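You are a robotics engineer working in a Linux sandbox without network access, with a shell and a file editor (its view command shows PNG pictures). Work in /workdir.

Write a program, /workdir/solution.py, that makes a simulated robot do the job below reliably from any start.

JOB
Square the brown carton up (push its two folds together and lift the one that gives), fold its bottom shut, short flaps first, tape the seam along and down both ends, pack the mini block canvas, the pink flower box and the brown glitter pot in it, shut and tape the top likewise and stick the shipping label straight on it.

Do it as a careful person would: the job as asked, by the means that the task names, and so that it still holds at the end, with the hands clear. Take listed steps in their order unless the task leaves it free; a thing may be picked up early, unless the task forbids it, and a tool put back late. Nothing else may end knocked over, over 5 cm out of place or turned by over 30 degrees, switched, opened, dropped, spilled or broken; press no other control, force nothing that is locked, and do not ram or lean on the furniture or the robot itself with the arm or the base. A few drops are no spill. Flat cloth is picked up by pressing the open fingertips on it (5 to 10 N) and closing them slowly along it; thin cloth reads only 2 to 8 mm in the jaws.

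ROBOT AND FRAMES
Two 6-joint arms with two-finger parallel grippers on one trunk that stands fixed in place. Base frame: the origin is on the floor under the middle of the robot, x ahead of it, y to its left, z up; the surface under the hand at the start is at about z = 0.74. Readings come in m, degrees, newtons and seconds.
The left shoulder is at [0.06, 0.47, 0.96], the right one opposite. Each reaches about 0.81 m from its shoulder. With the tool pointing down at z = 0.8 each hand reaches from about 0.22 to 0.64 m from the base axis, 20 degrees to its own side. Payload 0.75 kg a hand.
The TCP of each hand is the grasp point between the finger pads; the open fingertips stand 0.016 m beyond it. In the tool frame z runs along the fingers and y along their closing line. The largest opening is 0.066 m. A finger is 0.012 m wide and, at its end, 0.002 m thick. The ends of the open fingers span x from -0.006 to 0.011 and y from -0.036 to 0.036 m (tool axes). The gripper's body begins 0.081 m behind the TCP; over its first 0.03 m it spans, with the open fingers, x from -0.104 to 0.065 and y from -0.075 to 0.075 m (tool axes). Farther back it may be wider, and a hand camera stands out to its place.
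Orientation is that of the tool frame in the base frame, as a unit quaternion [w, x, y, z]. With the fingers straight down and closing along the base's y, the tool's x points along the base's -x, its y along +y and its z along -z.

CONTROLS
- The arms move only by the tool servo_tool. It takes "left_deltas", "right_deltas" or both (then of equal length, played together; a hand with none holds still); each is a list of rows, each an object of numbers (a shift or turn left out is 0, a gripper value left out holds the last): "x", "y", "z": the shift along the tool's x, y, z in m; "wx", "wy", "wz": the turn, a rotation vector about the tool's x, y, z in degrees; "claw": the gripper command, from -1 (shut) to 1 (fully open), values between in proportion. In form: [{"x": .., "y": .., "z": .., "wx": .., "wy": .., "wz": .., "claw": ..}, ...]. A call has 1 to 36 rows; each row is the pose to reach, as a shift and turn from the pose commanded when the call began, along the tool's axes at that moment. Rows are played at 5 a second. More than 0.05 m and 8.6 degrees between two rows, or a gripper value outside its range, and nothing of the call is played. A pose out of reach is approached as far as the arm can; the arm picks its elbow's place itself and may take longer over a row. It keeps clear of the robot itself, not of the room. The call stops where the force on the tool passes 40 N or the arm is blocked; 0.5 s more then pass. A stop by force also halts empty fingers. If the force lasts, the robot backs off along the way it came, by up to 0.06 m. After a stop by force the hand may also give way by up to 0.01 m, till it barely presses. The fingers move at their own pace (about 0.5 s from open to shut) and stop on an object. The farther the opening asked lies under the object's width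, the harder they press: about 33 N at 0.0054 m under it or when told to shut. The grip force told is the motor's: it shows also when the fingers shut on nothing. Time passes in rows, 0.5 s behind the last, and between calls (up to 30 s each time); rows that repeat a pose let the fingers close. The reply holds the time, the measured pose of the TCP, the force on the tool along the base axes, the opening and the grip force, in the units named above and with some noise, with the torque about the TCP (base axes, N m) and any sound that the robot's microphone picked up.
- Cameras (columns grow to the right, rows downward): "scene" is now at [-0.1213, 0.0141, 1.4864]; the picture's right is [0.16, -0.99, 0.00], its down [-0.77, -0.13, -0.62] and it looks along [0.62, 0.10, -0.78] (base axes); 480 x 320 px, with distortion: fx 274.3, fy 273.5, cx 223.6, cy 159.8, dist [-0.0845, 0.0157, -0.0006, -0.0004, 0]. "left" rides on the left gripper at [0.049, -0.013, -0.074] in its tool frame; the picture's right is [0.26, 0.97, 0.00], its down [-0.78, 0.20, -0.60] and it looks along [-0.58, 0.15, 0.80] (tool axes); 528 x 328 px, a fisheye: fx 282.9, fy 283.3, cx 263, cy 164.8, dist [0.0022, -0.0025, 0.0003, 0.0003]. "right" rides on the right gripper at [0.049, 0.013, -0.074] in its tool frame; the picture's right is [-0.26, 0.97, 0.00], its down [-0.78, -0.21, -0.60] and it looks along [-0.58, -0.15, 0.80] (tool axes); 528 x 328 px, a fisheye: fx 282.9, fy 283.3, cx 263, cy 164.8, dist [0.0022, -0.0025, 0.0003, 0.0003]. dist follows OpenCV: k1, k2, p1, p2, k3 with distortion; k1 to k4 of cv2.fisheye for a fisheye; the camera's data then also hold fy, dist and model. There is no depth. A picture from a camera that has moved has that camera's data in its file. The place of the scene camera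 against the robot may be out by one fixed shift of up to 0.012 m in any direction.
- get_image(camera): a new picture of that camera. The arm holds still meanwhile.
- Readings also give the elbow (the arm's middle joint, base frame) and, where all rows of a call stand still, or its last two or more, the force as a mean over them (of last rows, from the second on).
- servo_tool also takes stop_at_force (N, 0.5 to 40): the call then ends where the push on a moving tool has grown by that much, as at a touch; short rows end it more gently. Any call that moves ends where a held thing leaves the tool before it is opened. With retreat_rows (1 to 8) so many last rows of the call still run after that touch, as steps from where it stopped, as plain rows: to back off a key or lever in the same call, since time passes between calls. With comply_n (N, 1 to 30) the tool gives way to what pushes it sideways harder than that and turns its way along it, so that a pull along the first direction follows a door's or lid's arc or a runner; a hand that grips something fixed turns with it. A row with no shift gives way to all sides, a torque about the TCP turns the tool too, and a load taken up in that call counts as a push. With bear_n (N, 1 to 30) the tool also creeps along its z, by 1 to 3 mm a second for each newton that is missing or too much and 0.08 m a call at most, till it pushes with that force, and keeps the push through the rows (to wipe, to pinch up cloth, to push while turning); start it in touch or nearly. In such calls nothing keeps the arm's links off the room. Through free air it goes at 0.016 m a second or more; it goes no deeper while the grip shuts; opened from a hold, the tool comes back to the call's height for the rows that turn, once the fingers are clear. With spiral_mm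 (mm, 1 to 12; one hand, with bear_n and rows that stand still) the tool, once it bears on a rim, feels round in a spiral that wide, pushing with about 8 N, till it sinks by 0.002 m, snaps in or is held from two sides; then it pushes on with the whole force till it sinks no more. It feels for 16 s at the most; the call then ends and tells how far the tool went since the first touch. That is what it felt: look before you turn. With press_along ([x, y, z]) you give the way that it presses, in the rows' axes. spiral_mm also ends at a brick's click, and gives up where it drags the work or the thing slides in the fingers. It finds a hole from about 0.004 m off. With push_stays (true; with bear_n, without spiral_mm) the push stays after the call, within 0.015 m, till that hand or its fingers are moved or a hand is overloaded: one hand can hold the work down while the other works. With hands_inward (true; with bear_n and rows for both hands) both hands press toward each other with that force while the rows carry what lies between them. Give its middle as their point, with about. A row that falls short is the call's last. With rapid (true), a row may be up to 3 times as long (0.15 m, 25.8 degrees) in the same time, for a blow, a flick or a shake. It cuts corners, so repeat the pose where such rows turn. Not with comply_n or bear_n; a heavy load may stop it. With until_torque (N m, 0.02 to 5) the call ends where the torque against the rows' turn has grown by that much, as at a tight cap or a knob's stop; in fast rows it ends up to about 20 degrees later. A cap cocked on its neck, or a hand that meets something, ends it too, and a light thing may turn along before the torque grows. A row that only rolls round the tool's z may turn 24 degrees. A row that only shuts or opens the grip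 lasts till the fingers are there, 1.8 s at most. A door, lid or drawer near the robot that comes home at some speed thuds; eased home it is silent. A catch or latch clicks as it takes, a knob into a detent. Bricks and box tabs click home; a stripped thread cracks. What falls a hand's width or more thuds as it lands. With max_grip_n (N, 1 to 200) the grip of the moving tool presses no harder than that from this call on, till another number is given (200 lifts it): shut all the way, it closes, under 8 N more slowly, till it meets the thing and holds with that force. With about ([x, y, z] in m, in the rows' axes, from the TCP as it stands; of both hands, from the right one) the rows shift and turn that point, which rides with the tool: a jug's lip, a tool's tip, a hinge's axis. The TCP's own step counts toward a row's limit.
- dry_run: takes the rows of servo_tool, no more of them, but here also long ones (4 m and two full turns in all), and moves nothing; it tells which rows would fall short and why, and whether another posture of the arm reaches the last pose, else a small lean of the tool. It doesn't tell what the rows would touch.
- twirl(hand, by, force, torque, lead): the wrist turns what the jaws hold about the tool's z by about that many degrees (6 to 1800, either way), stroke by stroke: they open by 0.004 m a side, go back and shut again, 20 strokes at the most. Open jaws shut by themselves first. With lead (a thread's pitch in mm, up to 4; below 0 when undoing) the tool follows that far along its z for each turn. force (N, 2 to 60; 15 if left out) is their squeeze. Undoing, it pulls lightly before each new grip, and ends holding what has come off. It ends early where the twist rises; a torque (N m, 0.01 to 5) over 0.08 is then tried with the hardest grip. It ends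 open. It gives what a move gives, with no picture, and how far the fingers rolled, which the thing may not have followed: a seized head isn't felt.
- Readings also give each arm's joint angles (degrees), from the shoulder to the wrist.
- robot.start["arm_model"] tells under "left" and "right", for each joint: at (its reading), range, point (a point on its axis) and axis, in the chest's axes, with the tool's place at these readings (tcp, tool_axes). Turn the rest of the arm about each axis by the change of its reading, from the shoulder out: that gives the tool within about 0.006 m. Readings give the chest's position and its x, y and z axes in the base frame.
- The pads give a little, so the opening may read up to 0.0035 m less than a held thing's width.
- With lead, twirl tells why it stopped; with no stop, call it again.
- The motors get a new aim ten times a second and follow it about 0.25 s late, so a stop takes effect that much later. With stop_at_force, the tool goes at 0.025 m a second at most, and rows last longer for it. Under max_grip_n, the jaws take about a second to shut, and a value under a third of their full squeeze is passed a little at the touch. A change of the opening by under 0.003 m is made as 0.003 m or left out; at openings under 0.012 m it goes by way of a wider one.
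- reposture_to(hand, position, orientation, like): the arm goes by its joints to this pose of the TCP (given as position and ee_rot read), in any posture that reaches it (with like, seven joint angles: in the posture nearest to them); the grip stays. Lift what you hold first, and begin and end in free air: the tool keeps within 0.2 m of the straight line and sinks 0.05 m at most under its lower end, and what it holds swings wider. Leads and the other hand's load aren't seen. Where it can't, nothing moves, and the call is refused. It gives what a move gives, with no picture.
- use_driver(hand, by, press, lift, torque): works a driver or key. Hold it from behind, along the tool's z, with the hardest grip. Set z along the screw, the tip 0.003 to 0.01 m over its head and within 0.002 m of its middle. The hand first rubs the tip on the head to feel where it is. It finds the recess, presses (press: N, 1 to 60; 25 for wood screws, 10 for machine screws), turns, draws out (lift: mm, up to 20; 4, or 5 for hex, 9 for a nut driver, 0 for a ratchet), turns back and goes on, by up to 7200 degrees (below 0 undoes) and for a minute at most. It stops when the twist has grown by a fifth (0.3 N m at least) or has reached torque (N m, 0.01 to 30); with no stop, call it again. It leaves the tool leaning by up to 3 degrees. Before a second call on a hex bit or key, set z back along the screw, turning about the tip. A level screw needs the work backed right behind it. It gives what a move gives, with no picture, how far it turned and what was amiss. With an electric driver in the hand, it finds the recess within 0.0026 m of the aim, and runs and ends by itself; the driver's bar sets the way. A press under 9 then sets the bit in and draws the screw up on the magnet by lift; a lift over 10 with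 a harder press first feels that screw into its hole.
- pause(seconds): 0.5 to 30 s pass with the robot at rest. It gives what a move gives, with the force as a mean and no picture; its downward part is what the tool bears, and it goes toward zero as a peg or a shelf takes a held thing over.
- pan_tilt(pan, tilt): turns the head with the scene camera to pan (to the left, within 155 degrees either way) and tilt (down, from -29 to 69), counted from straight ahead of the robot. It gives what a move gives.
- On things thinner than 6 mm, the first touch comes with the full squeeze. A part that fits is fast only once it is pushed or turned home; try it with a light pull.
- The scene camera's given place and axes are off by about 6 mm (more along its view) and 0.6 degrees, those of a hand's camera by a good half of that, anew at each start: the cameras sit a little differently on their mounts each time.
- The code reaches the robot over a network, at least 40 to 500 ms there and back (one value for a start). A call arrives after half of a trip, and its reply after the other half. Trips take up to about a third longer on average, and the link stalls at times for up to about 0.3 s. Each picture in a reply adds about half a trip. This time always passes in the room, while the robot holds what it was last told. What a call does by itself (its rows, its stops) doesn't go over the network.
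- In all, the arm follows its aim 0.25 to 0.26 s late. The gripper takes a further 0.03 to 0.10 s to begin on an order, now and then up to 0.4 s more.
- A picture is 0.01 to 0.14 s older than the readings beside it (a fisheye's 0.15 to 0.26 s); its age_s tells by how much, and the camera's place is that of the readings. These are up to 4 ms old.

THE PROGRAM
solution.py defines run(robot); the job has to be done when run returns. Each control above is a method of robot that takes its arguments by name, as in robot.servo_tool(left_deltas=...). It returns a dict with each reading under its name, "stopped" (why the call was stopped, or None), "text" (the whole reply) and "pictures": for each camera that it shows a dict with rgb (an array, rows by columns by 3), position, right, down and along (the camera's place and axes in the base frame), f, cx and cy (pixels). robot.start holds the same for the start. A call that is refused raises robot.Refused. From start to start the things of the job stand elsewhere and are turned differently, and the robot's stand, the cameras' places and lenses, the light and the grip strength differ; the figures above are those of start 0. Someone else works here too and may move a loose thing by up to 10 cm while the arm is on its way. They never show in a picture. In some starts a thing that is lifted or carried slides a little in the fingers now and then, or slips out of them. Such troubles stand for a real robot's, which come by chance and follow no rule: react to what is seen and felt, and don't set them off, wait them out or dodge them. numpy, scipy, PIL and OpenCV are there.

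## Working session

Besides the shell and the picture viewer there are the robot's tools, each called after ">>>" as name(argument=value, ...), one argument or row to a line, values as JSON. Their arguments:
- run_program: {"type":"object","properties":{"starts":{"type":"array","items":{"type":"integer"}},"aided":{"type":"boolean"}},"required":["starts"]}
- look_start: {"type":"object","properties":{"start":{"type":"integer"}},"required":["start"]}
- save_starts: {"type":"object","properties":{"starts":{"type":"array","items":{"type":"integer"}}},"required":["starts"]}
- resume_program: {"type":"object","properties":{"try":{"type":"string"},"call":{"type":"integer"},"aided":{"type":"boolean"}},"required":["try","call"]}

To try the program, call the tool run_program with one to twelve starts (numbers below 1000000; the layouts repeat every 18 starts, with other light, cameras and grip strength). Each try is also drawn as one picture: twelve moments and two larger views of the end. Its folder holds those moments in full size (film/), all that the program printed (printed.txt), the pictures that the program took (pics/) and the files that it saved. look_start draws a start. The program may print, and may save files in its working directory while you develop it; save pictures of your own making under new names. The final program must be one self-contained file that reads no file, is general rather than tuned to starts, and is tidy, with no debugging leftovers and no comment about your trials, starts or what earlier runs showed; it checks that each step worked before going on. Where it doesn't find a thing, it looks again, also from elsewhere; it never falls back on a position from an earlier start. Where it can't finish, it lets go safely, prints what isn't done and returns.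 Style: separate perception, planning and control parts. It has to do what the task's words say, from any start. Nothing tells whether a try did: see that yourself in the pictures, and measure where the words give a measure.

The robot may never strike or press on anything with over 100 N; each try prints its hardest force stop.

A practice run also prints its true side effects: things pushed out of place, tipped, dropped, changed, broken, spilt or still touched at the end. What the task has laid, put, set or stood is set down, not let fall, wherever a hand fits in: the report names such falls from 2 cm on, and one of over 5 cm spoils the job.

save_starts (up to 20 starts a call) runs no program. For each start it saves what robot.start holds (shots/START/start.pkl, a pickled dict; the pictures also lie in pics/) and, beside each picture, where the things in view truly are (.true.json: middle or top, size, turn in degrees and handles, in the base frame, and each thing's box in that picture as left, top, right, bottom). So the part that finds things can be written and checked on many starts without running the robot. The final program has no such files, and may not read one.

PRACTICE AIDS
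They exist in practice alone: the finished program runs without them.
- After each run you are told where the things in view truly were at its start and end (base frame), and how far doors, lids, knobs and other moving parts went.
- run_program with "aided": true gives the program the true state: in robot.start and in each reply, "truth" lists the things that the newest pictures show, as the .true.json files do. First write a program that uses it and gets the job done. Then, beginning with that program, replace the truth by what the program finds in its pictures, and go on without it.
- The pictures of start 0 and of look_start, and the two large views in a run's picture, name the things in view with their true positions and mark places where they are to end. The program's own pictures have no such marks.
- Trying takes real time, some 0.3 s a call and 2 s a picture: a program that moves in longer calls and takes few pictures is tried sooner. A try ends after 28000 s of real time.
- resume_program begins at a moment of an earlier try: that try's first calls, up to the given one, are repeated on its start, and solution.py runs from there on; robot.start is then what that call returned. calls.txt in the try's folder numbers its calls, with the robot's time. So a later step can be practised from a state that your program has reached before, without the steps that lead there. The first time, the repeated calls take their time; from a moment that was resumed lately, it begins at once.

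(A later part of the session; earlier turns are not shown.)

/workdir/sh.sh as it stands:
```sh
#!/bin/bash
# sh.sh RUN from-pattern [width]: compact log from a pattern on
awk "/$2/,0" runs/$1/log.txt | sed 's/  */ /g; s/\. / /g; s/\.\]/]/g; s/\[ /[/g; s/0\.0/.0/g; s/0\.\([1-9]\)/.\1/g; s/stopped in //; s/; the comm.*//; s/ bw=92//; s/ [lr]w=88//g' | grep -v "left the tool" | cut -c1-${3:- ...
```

>>> run_program(
  starts=[8,12,11,15,1,17],
  aided=true,
)

```text
start 8: the program ran to its end; ended at 1967 s after 939 calls; force stops 0; side effects: none; picture: runs/109_start8/film.png
truly, at the start (base frame, m): brown carton middle [0.398, -0.131, 0.742], turned -56.0 degrees; mini block canvas middle [0.378, 0.075, 0.757], turned 105.0 degrees; brown carton inside top [0.357, -0.159, 0.823], turned -56.0 degrees; pink flower box middle [0.366, 0.199, 0.757], turned 122.0 degrees; brown glitter pot middle [0.486, 0.058, 0.76], turned -24.0 degrees; shipping label middle [0.595, 0.144, 0.815], turned -64.0 degrees; brown carton left top flap middle [0.458, -0.055, 0.748], turned to 0.0 degrees (shut 90.0, open 0.0); brown carton left bottom flap middle [0.305, -0.158, 0.748], turned to 0.0 degrees (shut 90.0, open 0.0); brown carton left wall middle [0.382, -0.106, 0.748], turned to 2.0 degrees (shut 90.0, open 0.0); brown carton front bottom flap middle [0.318, -0.185, 0.742], turned to 0.0 degrees (shut 90.0, open 0.0); brown carton front top flap middle [0.478, -0.078, 0.742], turned to 0.0 degrees (shut 90.0, open 0.0); brown carton back bottom flap middle [0.407, -0.318, 0.751], turned to 0.0 degrees (shut 90.0, open 0.0); label feeder middle [0.618, 0.155, 0.777], turned -64.0 degrees; brown carton back wall middle [0.487, -0.264, 0.751],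 turned to 178.0 degrees (shut 90.0, open 0.0); brown carton back top flap middle [0.567, -0.211, 0.751], turned to 0.0 degrees (shut 90.0, open 0.0)
truly, at the end (base frame, m): brown carton middle [0.465, -0.145, 0.797], turned -67.0 degrees; shipping label middle [0.357, -0.182, 0.855], turned -159.0 degrees; red tape gun middle [0.468, -0.48, 0.769], turned 5.0 degrees; brown carton right top flap middle [0.417, -0.244, 0.845], turned to 95.3 degrees (shut 90.0, open 0.0); brown carton right wall middle [0.434, -0.281, 0.797], turned to 88.8 degrees (shut 90.0, open 0.0); brown carton back top flap middle [0.353, -0.196, 0.853], turned to 90.5 degrees (shut 90.0, open 0.0); brown carton back wall middle [0.316, -0.211, 0.797], turned to 91.2 degrees (shut 90.0, open 0.0); brown carton front top flap middle [0.428, -0.16, 0.853], turned to 90.5 degrees (shut 90.0, open 0.0); brown carton back bottom flap middle [0.353, -0.196, 0.742], turned to 90.0 degrees (shut 90.0, open 0.0); label feeder middle [0.618, 0.155, 0.777], turned -64.0 degrees; brown carton left top flap middle [0.363, -0.112, 0.846], turned to 94.9 degrees (shut 90.0, open 0.0); brown carton left wall middle [0.347, -0.075, 0.797], turned to 88.8 degrees (shut 90.0, open 0.0)
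truly, parts that move: brown carton left top flap turns from 90 (shut) to 0 (open) degrees: 0 at the start, 0 to 164.5 on the way, 94.9 at the end; brown carton left bottom flap turns from 90 (shut) to 0 (open) degrees: 0 at the start, 0 to 165.6 on the way, 89.7 at the end; brown carton left wall turns from 90 (shut) to 0 (open) degrees: 2 at the start, 2 to 135 on the way, 88.8 at the end; brown carton front bottom flap turns from 90 (shut) to 0 (open) degrees: 0 at the start, 0 to 90.6 on the way, 90 at the end; brown carton front top flap turns from 90 (shut) to 0 (open) degrees: 0 at the start, -1.7 to 90.5 on the way, 90.5 at the end; brown carton back bottom flap turns from 90 (shut) to 0 (open) degrees: 0 at the start, -0.9 to 90.6 on the way, 90 at the end; brown carton back wall turns from 90 (shut) to 0 (open) degrees: 178 at the start, 45 to 178 on the way, 91.2 at the end; brown carton back top flap turns from 90 (shut) to 0 (open) degrees: 0 at the start, -1.8 to 90.5 on the way, 90.5 at the end
trouble: a short flap does not stay folded
trouble: the tape is not all on
trouble: the tape is not all on

start 12: the program ran to its end; ended at 949 s after 518 calls; force stops 0; side effects: none; picture: runs/109_start12/film.png
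truly, at the start (base frame, m): mini block canvas middle [0.37, -0.049, 0.757], turned 175.0 degrees; brown carton inside top [0.493, -0.187, 0.823], turned -101.0 degrees; pink flower box middle [0.458, 0.131, 0.757], turned -13.0 degrees; brown glitter pot middle [0.517, -0.002, 0.76], turned -61.0 degrees; shipping label middle [0.627, 0.058, 0.815], turned -76.0 degrees; brown carton back bottom flap middle [0.416, -0.334, 0.751], turned to 0.0 degrees (shut 90.0, open 0.0); brown carton back wall middle [0.51, -0.353, 0.751], turned to 178.0 degrees (shut 90.0, open 0.0); brown carton front bottom flap middle [0.447, -0.178, 0.742], turned to 0.0 degrees (shut 90.0, open 0.0); brown carton left bottom flap middle [0.457, -0.149, 0.748], turned to 0.0 degrees (shut 90.0, open 0.0); brown carton left wall middle [0.547, -0.167, 0.748], turned to 2.0 degrees (shut 90.0, open 0.0); brown carton back top flap middle [0.605, -0.372, 0.751], turned to 0.0 degrees (shut 90.0, open 0.0); label feeder middle [0.653, 0.064, 0.777], turned -76.0 degrees; red tape gun middle [0.524, -0.553, 0.769], turned 24.0 degrees; brown carton front top flap middle [0.636, -0.215, 0.742], turned to 0.0 degrees (shut 90.0, open 0.0); brown carton left top flap middle [0.638, -0.185, 0.748], turned to 0.0 degrees (shut 90.0, open 0.0)
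truly, at the end (base frame, m): brown carton middle [0.473, -0.158, 0.797], turned -82.0 degrees; mini block canvas middle [0.343, -0.18, 0.765], turned 8.0 degrees; pink flower box middle [0.415, -0.169, 0.764], turned 8.0 degrees; brown glitter pot middle [0.416, -0.172, 0.801], turned 21.0 degrees; shipping label middle [0.627, 0.058, 0.815], turned -76.0 degrees; brown carton right top flap middle [0.408, -0.283, 0.89], turned to -0.0 degrees (shut 90.0, open 0.0); brown carton right wall middle [0.408, -0.283, 0.797], turned to 87.6 degrees (shut 90.0, open 0.0); brown carton back top flap middle [0.311, -0.187, 0.894], turned to -1.4 degrees (shut 90.0, open 0.0); red tape gun middle [0.526, -0.553, 0.769], turned 26.0 degrees; brown carton left top flap middle [0.377, -0.061, 0.89], turned to 0.0 degrees (shut 90.0, open 0.0); brown carton back wall middle [0.312, -0.186, 0.797], turned to 92.4 degrees (shut 90.0, open 0.0); brown carton right bottom flap middle [0.401, -0.243, 0.746], turned to 90.0 degrees (shut 90.0, open 0.0); brown carton front top flap middle [0.473, -0.158, 0.894], turned to 0.6 degrees (shut 90.0, open 0.0); brown carton left wall middle [0.377, -0.061, 0.797], turned to 87.6 degrees (shut 90.0, open 0.0); brown carton back bottom flap middle [0.352, -0.181, 0.742], turned to 90.3 degrees (shut 90.0, open 0.0)
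truly, parts that move: brown carton back bottom flap turns from 90 (shut) to 0 (open) degrees: 0 at the start, -1.5 to 90.5 on the way, 90.3 at the end; brown carton back wall turns from 90 (shut) to 0 (open) degrees: 178 at the start, 45 to 178 on the way, 92.4 at the end; brown carton front bottom flap turns from 90 (shut) to 0 (open) degrees: 0 at the start, -0.8 to 90.4 on the way, 90.3 at the end; brown carton left bottom flap turns from 90 (shut) to 0 (open) degrees: 0 at the start, 0 to 167.1 on the way, 90 at the end; brown carton left wall turns from 90 (shut) to 0 (open) degrees: 2 at the start, 2 to 135 on the way, 87.6 at the end; brown carton back top flap turns from 90 (shut) to 0 (open) degrees: 0 at the start, -1.9 to 1.7 on the way, -1.4 at the end; brown carton front top flap turns from 90 (shut) to 0 (open) degrees: 0 at the start, -0.2 to 1.2 on the way, 0.6 at the end; brown carton left top flap turns from 90 (shut) to 0 (open) degrees: 0 at the start, 0 to 0 on the way, 0 at the end
trouble: the brown glitter pot is not seen in the carton
trouble: the left hand has no room or no reach for the brown glitter 
trouble: the left hand has no room or no reach for the brown glitter 
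GAVE UP pack

start 11: the program ran to its end; ended at 1329 s after 622 calls; force stops 0; side effects: none; picture: runs/109_start11/film.png
truly, at the start (base frame, m): brown carton middle [0.385, -0.14, 0.742], turned -90.0 degrees; mini block canvas middle [0.359, 0.153, 0.757], turned -93.0 degrees; brown carton inside top [0.335, -0.14, 0.823], turned -90.0 degrees; pink flower box middle [0.273, 0.181, 0.757], turned 6.0 degrees; brown glitter pot middle [0.399, 0.065, 0.76], turned -119.0 degrees; shipping label middle [0.495, 0.125, 0.815], turned -90.0 degrees; brown carton left bottom flap middle [0.293, -0.11, 0.748], turned to 0.0 degrees (shut 90.0, open 0.0); brown carton front bottom flap middle [0.289, -0.14, 0.742], turned to 0.0 degrees (shut 90.0, open 0.0); brown carton left wall middle [0.385, -0.11, 0.748], turned to 2.0 degrees (shut 90.0, open 0.0); brown carton left top flap middle [0.477, -0.11, 0.748], turned to 0.0 degrees (shut 90.0, open 0.0); brown carton back bottom flap middle [0.289, -0.3, 0.751], turned to 0.0 degrees (shut 90.0, open 0.0); brown carton front top flap middle [0.481, -0.14, 0.742], turned to 0.0 degrees (shut 90.0, open 0.0); brown carton back wall middle [0.385, -0.3, 0.751], turned to 178.0 degrees (shut 90.0, open 0.0); label feeder middle [0.521, 0.125, 0.777], turned -90.0 degrees; brown carton back top flap middle [0.481, -0.3, 0.751], turned to 0.0 degrees (shut 90.0, open 0.0); carton leaflet middle [0.709, -0.22, 0.873], turned -90.0 degrees
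truly, at the end (base frame, m): brown carton middle [0.459, -0.168, 0.797], turned -69.0 degrees; shipping label middle [0.349, -0.206, 0.855], turned -157.0 degrees; red tape gun middle [0.431, -0.569, 0.769], turned 13.0 degrees; brown carton right top flap middle [0.409, -0.268, 0.846], turned to 95.1 degrees (shut 90.0, open 0.0); brown carton right wall middle [0.425, -0.305, 0.797], turned to 87.6 degrees (shut 90.0, open 0.0); brown carton back top flap middle [0.347, -0.219, 0.853], turned to 90.4 degrees (shut 90.0, open 0.0); brown carton back wall middle [0.309, -0.234, 0.797], turned to 92.4 degrees (shut 90.0, open 0.0); label feeder middle [0.521, 0.125, 0.777], turned -90.0 degrees; brown carton front top flap middle [0.421, -0.183, 0.853], turned to 90.4 degrees (shut 90.0, open 0.0); brown carton left top flap middle [0.359, -0.134, 0.845], turned to 96.3 degrees (shut 90.0, open 0.0); brown carton left wall middle [0.343, -0.097, 0.797], turned to 87.6 degrees (shut 90.0, open 0.0)
truly, parts that move: brown carton left bottom flap turns from 90 (shut) to 0 (open) degrees: 0 at the start, 0 to 164.4 on the way, 89.7 at the end; brown carton front bottom flap turns from 90 (shut) to 0 (open) degrees: 0 at the start, -0.3 to 90.4 on the way, 90 at the end; brown carton left wall turns from 90 (shut) to 0 (open) degrees: 2 at the start, 2 to 135 on the way, 87.6 at the end; brown carton left top flap turns from 90 (shut) to 0 (open) degrees: 0 at the start, -0.1 to 166.9 on the way, 96.3 at the end; brown carton back bottom flap turns from 90 (shut) to 0 (open) degrees: 0 at the start, -0.4 to 90.5 on the way, 90 at the end; brown carton front top flap turns from 90 (shut) to 0 (open) degrees: 0 at the start, -0.2 to 90.4 on the way, 90.4 at the end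; brown carton back wall turns from 90 (shut) to 0 (open) degrees: 178 at the start, 45 to 178 on the way, 92.4 at the end; brown carton back top flap turns from 90 (shut) to 0 (open) degrees: 0 at the start, -1.8 to 90.4 on the way, 90.4 at the end
trouble: the hands have no room or no reach for it

start 15: the program ran to its end; ended at 1278 s after 679 calls; force stops 0; side effects: none; picture: runs/109_start15/film.png
truly, at the start (base frame, m): brown carton middle [0.425, -0.116, 0.742], turned -74.0 degrees; mini block canvas middle [0.351, 0.064, 0.757], turned -97.0 degrees; brown carton inside top [0.377, -0.129, 0.823], turned -74.0 degrees; pink flower box middle [0.327, 0.185, 0.757], turned -151.0 degrees; brown glitter pot middle [0.449, 0.071, 0.76], turned 72.0 degrees; shipping label middle [0.533, 0.184, 0.815], turned -79.0 degrees; brown carton front bottom flap middle [0.332, -0.142, 0.742], turned to 0.0 degrees (shut 90.0, open 0.0); brown carton left bottom flap middle [0.328, -0.112, 0.748], turned to 0.0 degrees (shut 90.0, open 0.0); brown carton back bottom flap middle [0.375, -0.296, 0.751], turned to 0.0 degrees (shut 90.0, open 0.0); brown carton left wall middle [0.417, -0.087, 0.748], turned to 2.0 degrees (shut 90.0, open 0.0); brown carton back wall middle [0.468, -0.27, 0.751], turned to 178.0 degrees (shut 90.0, open 0.0); brown carton left top flap middle [0.506, -0.062, 0.748], turned to 0.0 degrees (shut 90.0, open 0.0); brown carton front top flap middle [0.518, -0.09, 0.742], turned to 0.0 degrees (shut 90.0, open 0.0); brown carton back top flap middle [0.561, -0.243, 0.751], turned to 0.0 degrees (shut 90.0, open 0.0); label feeder middle [0.558, 0.189, 0.777], turned -79.0 degrees; carton leaflet middle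 [0.735, -0.188, 0.873], turned -87.0 degrees
truly, at the end (base frame, m): brown carton middle [0.467, -0.167, 0.797], turned -69.0 degrees; shipping label middle [0.356, -0.206, 0.855], turned -158.0 degrees; red tape gun middle [0.45, -0.519, 0.769], turned 9.0 degrees; brown carton right top flap middle [0.416, -0.266, 0.846], turned to 95.1 degrees (shut 90.0, open 0.0); brown carton right wall middle [0.433, -0.304, 0.797], turned to 87.6 degrees (shut 90.0, open 0.0); brown carton back top flap middle [0.355, -0.217, 0.853], turned to 90.4 degrees (shut 90.0, open 0.0); brown carton back wall middle [0.317, -0.232, 0.797], turned to 92.4 degrees (shut 90.0, open 0.0); label feeder middle [0.558, 0.189, 0.777], turned -79.0 degrees; brown carton front top flap middle [0.429, -0.181, 0.853], turned to 90.4 degrees (shut 90.0, open 0.0); brown carton left top flap middle [0.367, -0.132, 0.846], turned to 95.0 degrees (shut 90.0, open 0.0); brown carton left wall middle [0.351, -0.095, 0.797], turned to 87.6 degrees (shut 90.0, open 0.0)
truly, parts that move: brown carton front bottom flap turns from 90 (shut) to 0 (open) degrees: 0 at the start, -0.5 to 90.5 on the way, 90.1 at the end; brown carton left bottom flap turns from 90 (shut) to 0 (open) degrees: 0 at the start, 0 to 165.1 on the way, 89.7 at the end; brown carton back bottom flap turns from 90 (shut) to 0 (open) degrees: 0 at the start, -1.5 to 90.5 on the way, 90 at the end; brown carton left wall turns from 90 (shut) to 0 (open) degrees: 2 at the start, 2 to 135 on the way, 87.6 at the end; brown carton back wall turns from 90 (shut) to 0 (open) degrees: 178 at the start, 45 to 178 on the way, 92.4 at the end; brown carton left top flap turns from 90 (shut) to 0 (open) degrees: 0 at the start, 0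 to 164.2 on the way, 95 at the end; brown carton front top flap turns from 90 (shut) to 0 (open) degrees: 0 at the start, -2 to 90.4 on the way, 90.4 at the end; brown carton back top flap turns from 90 (shut) to 0 (open) degrees: 0 at the start, -1.8 to 90.4 on the way, 90.4 at the end
trouble: the hands have no room or no reach for it

start 1: the program ran to its end; ended at 1291 s after 674 calls; force stops 0; side effects: none; picture: runs/109_start1/film.png
truly, at the start (base frame, m): brown carton middle [0.413, -0.122, 0.742], turned -94.0 degrees; mini block canvas middle [0.299, 0.066, 0.757], turned -100.0 degrees; brown carton inside top [0.364, -0.119, 0.823], turned -94.0 degrees; pink flower box middle [0.326, 0.215, 0.757], turned 162.0 degrees; brown glitter pot middle [0.41, 0.093, 0.76], turned -62.0 degrees; shipping label middle [0.556, 0.093, 0.815], turned -69.0 degrees; brown carton left bottom flap middle [0.323, -0.086, 0.748], turned to 0.0 degrees (shut 90.0, open 0.0); brown carton front bottom flap middle [0.317, -0.116, 0.742], turned to 0.0 degrees (shut 90.0, open 0.0); brown carton left wall middle [0.415, -0.092, 0.748], turned to 2.0 degrees (shut 90.0, open 0.0); label feeder middle [0.58, 0.102, 0.777], turned -69.0 degrees; brown carton back bottom flap middle [0.306, -0.275, 0.751], turned to 0.0 degrees (shut 90.0, open 0.0); brown carton back wall middle [0.402, -0.282, 0.751], turned to 178.0 degrees (shut 90.0, open 0.0); brown carton left top flap middle [0.507, -0.099, 0.748], turned to 0.0 degrees (shut 90.0, open 0.0); brown carton front top flap middle [0.509, -0.129, 0.742], turned to 0.0 degrees (shut 90.0, open 0.0); brown carton back top flap middle [0.498, -0.288, 0.751], turned to 0.0 degrees (shut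 90.0, open 0.0); carton leaflet middle [0.667, -0.206, 0.873], turned -90.0 degrees
truly, at the end (base frame, m): brown carton middle [0.458, -0.163, 0.797], turned -68.0 degrees; shipping label middle [0.35, -0.202, 0.855], turned -161.0 degrees; red tape gun middle [0.41, -0.522, 0.769], turned 8.0 degrees; brown carton right top flap middle [0.409, -0.264, 0.844], turned to 96.7 degrees (shut 90.0, open 0.0); brown carton right wall middle [0.426, -0.301, 0.797], turned to 87.6 degrees (shut 90.0, open 0.0); brown carton back top flap middle [0.347, -0.215, 0.853], turned to 90.4 degrees (shut 90.0, open 0.0); brown carton back wall middle [0.309, -0.231, 0.797], turned to 92.4 degrees (shut 90.0, open 0.0); brown carton front top flap middle [0.421, -0.179, 0.853], turned to 90.4 degrees (shut 90.0, open 0.0); brown carton left top flap middle [0.359, -0.13, 0.844], turned to 96.9 degrees (shut 90.0, open 0.0); label feeder middle [0.578, 0.103, 0.777], turned -70.0 degrees; brown carton left wall middle [0.342, -0.093, 0.797], turned to 87.6 degrees (shut 90.0, open 0.0)
truly, parts that move: brown carton left bottom flap turns from 90 (shut) to 0 (open) degrees: 0 at the start, 0 to 168.9 on the way, 89.7 at the end; brown carton front bottom flap turns from 90 (shut) to 0 (open) degrees: 0 at the start, -0.2 to 90.6 on the way, 90 at the end; brown carton left wall turns from 90 (shut) to 0 (open) degrees: 2 at the start, 2 to 135 on the way, 87.6 at the end; brown carton back bottom flap turns from 90 (shut) to 0 (open) degrees: 0 at the start, 0 to 90.5 on the way, 90 at the end; brown carton back wall turns from 90 (shut) to 0 (open) degrees: 178 at the start, 45 to 178 on the way, 92.4 at the end; brown carton left top flap turns from 90 (shut) to 0 (open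) degrees: 0 at the start, 0 to 168.2 on the way, 96.9 at the end; brown carton front top flap turns from 90 (shut) to 0 (open) degrees: 0 at the start, -0.7 to 90.5 on the way, 90.4 at the end; brown carton back top flap turns from 90 (shut) to 0 (open) degrees: 0 at the start, -1.8 to 90.5 on the way, 90.4 at the end
trouble: the hands have no room or no reach for it

start 17: the program ran to its end; ended at 828 s after 435 calls; force stops 0; side effects: none; picture: runs/109_start17/film.png
truly, at the start (base frame, m): brown carton middle [0.435, -0.09, 0.742], turned -90.0 degrees; mini block canvas middle [0.448, 0.184, 0.757], turned 164.0 degrees; brown carton inside top [0.385, -0.09, 0.823], turned -90.0 degrees; pink flower box middle [0.35, 0.2, 0.757], turned -94.0 degrees; brown glitter pot middle [0.315, 0.11, 0.76], turned 0.0 degrees; shipping label middle [0.545, 0.175, 0.815], turned -90.0 degrees; brown carton front bottom flap middle [0.339, -0.09, 0.742], turned to 0.0 degrees (shut 90.0, open 0.0); brown carton left bottom flap middle [0.343, -0.06, 0.748], turned to 0.0 degrees (shut 90.0, open 0.0); brown carton back bottom flap middle [0.339, -0.25, 0.751], turned to 0.0 degrees (shut 90.0, open 0.0); label feeder middle [0.571, 0.175, 0.777], turned -90.0 degrees; brown carton left wall middle [0.435, -0.06, 0.748], turned to 2.0 degrees (shut 90.0, open 0.0); brown carton back wall middle [0.435, -0.25, 0.751], turned to 178.0 degrees (shut 90.0, open 0.0); brown carton left top flap middle [0.527, -0.06, 0.748], turned to 0.0 degrees (shut 90.0, open 0.0); brown carton front top flap middle [0.531, -0.09, 0.742], turned to 0.0 degrees (shut 90.0, open 0.0); brown carton back top flap middle [0.531, -0.25, 0.751], turned to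 0.0 degrees (shut 90.0, open 0.0)
truly, at the end (base frame, m): brown carton middle [0.307, -0.231, 0.876], turned -65.0 degrees; mini block canvas middle [0.448, 0.184, 0.757], turned 164.0 degrees; brown carton inside top [0.381, -0.197, 0.926], turned -65.0 degrees; pink flower box middle [0.35, 0.2, 0.757], turned -94.0 degrees; brown glitter pot middle [0.315, 0.11, 0.76], turned 0.0 degrees; shipping label middle [0.545, 0.175, 0.815], turned -90.0 degrees; brown carton right wall middle [0.43, -0.301, 0.876], turned to 87.6 degrees (shut 90.0, open 0.0); brown carton right bottom flap middle [0.414, -0.264, 0.925], turned to 94.4 degrees (shut 90.0, open 0.0); brown carton front bottom flap middle [0.344, -0.214, 0.932], turned to 90.4 degrees (shut 90.0, open 0.0); red tape gun middle [0.466, -0.518, 0.769], turned 8.0 degrees; brown carton right top flap middle [0.429, -0.301, 0.784], turned to -0.1 degrees (shut 90.0, open 0.0); brown carton back bottom flap middle [0.421, -0.185, 0.932], turned to 90.4 degrees (shut 90.0, open 0.0); brown carton front top flap middle [0.307, -0.231, 0.78], turned to 1.0 degrees (shut 90.0, open 0.0); label feeder middle [0.571, 0.175, 0.777], turned -90.0 degrees; brown carton left bottom flap middle [0.351, -0.135, 0.924], turned to 96.1 degrees (shut 90.0, open 0.0); brown carton back wall middle [0.458, -0.168, 0.876], turned to 92.4 degrees (shut 90.0, open 0.0)
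truly, parts that move: brown carton front bottom flap turns from 90 (shut) to 0 (open) degrees: 0 at the start, -0.4 to 90.5 on the way, 90.4 at the end; brown carton left bottom flap turns from 90 (shut) to 0 (open) degrees: 0 at the start, 0 to 165.6 on the way, 96.1 at the end; brown carton back bottom flap turns from 90 (shut) to 0 (open) degrees: 0 at the start, -1.5 to 90.4 on the way, 90.4 at the end; brown carton left wall turns from 90 (shut) to 0 (open) degrees: 2 at the start, 2 to 135 on the way, 87.6 at the end; brown carton back wall turns from 90 (shut) to 0 (open) degrees: 178 at the start, 45 to 178 on the way, 92.4 at the end; brown carton left top flap turns from 90 (shut) to 0 (open) degrees: 0 at the start, 0 to 0.1 on the way, 0.1 at the end; brown carton front top flap turns from 90 (shut) to 0 (open) degrees: 0 at the start, -2.1 to 1.2 on the way, 1 at the end; brown carton back top flap turns from 90 (shut) to 0 (open) degrees: 0 at the start, 0 to 3.5 on the way, 0.1 at the end
trouble: a short flap does not stay folded
trouble: the right hand does not reach [0.31 0.08 1.04]
trouble: the tape is not all on
trouble: the tape is not all on
GAVE UP tape
```

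```bash
cd /workdir && wc -l src/*.py dev/*.py && ls runs | tail -14 && ./sh.sh 109 "TROUBLE" 220
```

```text
   263 src/base.py
   193 src/bot.py
   652 src/job.py
   162 src/route.py
   337 src/sight.py
   270 src/things.py
   464 src/ways.py
     1 dev/_state.py
     3 dev/_x.py
    32 dev/collect.py
   153 dev/dbg.py
     3 dev/x.py
     3 dev/x2.py
  2536 total
107_start5
107_start8
108_start11
108_start12
108_start15
108_start16
108_start4
108_start8
109_start1
109_start11
109_start12
109_start15
109_start17
109_start8awk: fatal: cannot open file `runs/109/log.txt' for reading: No such file or directory
```

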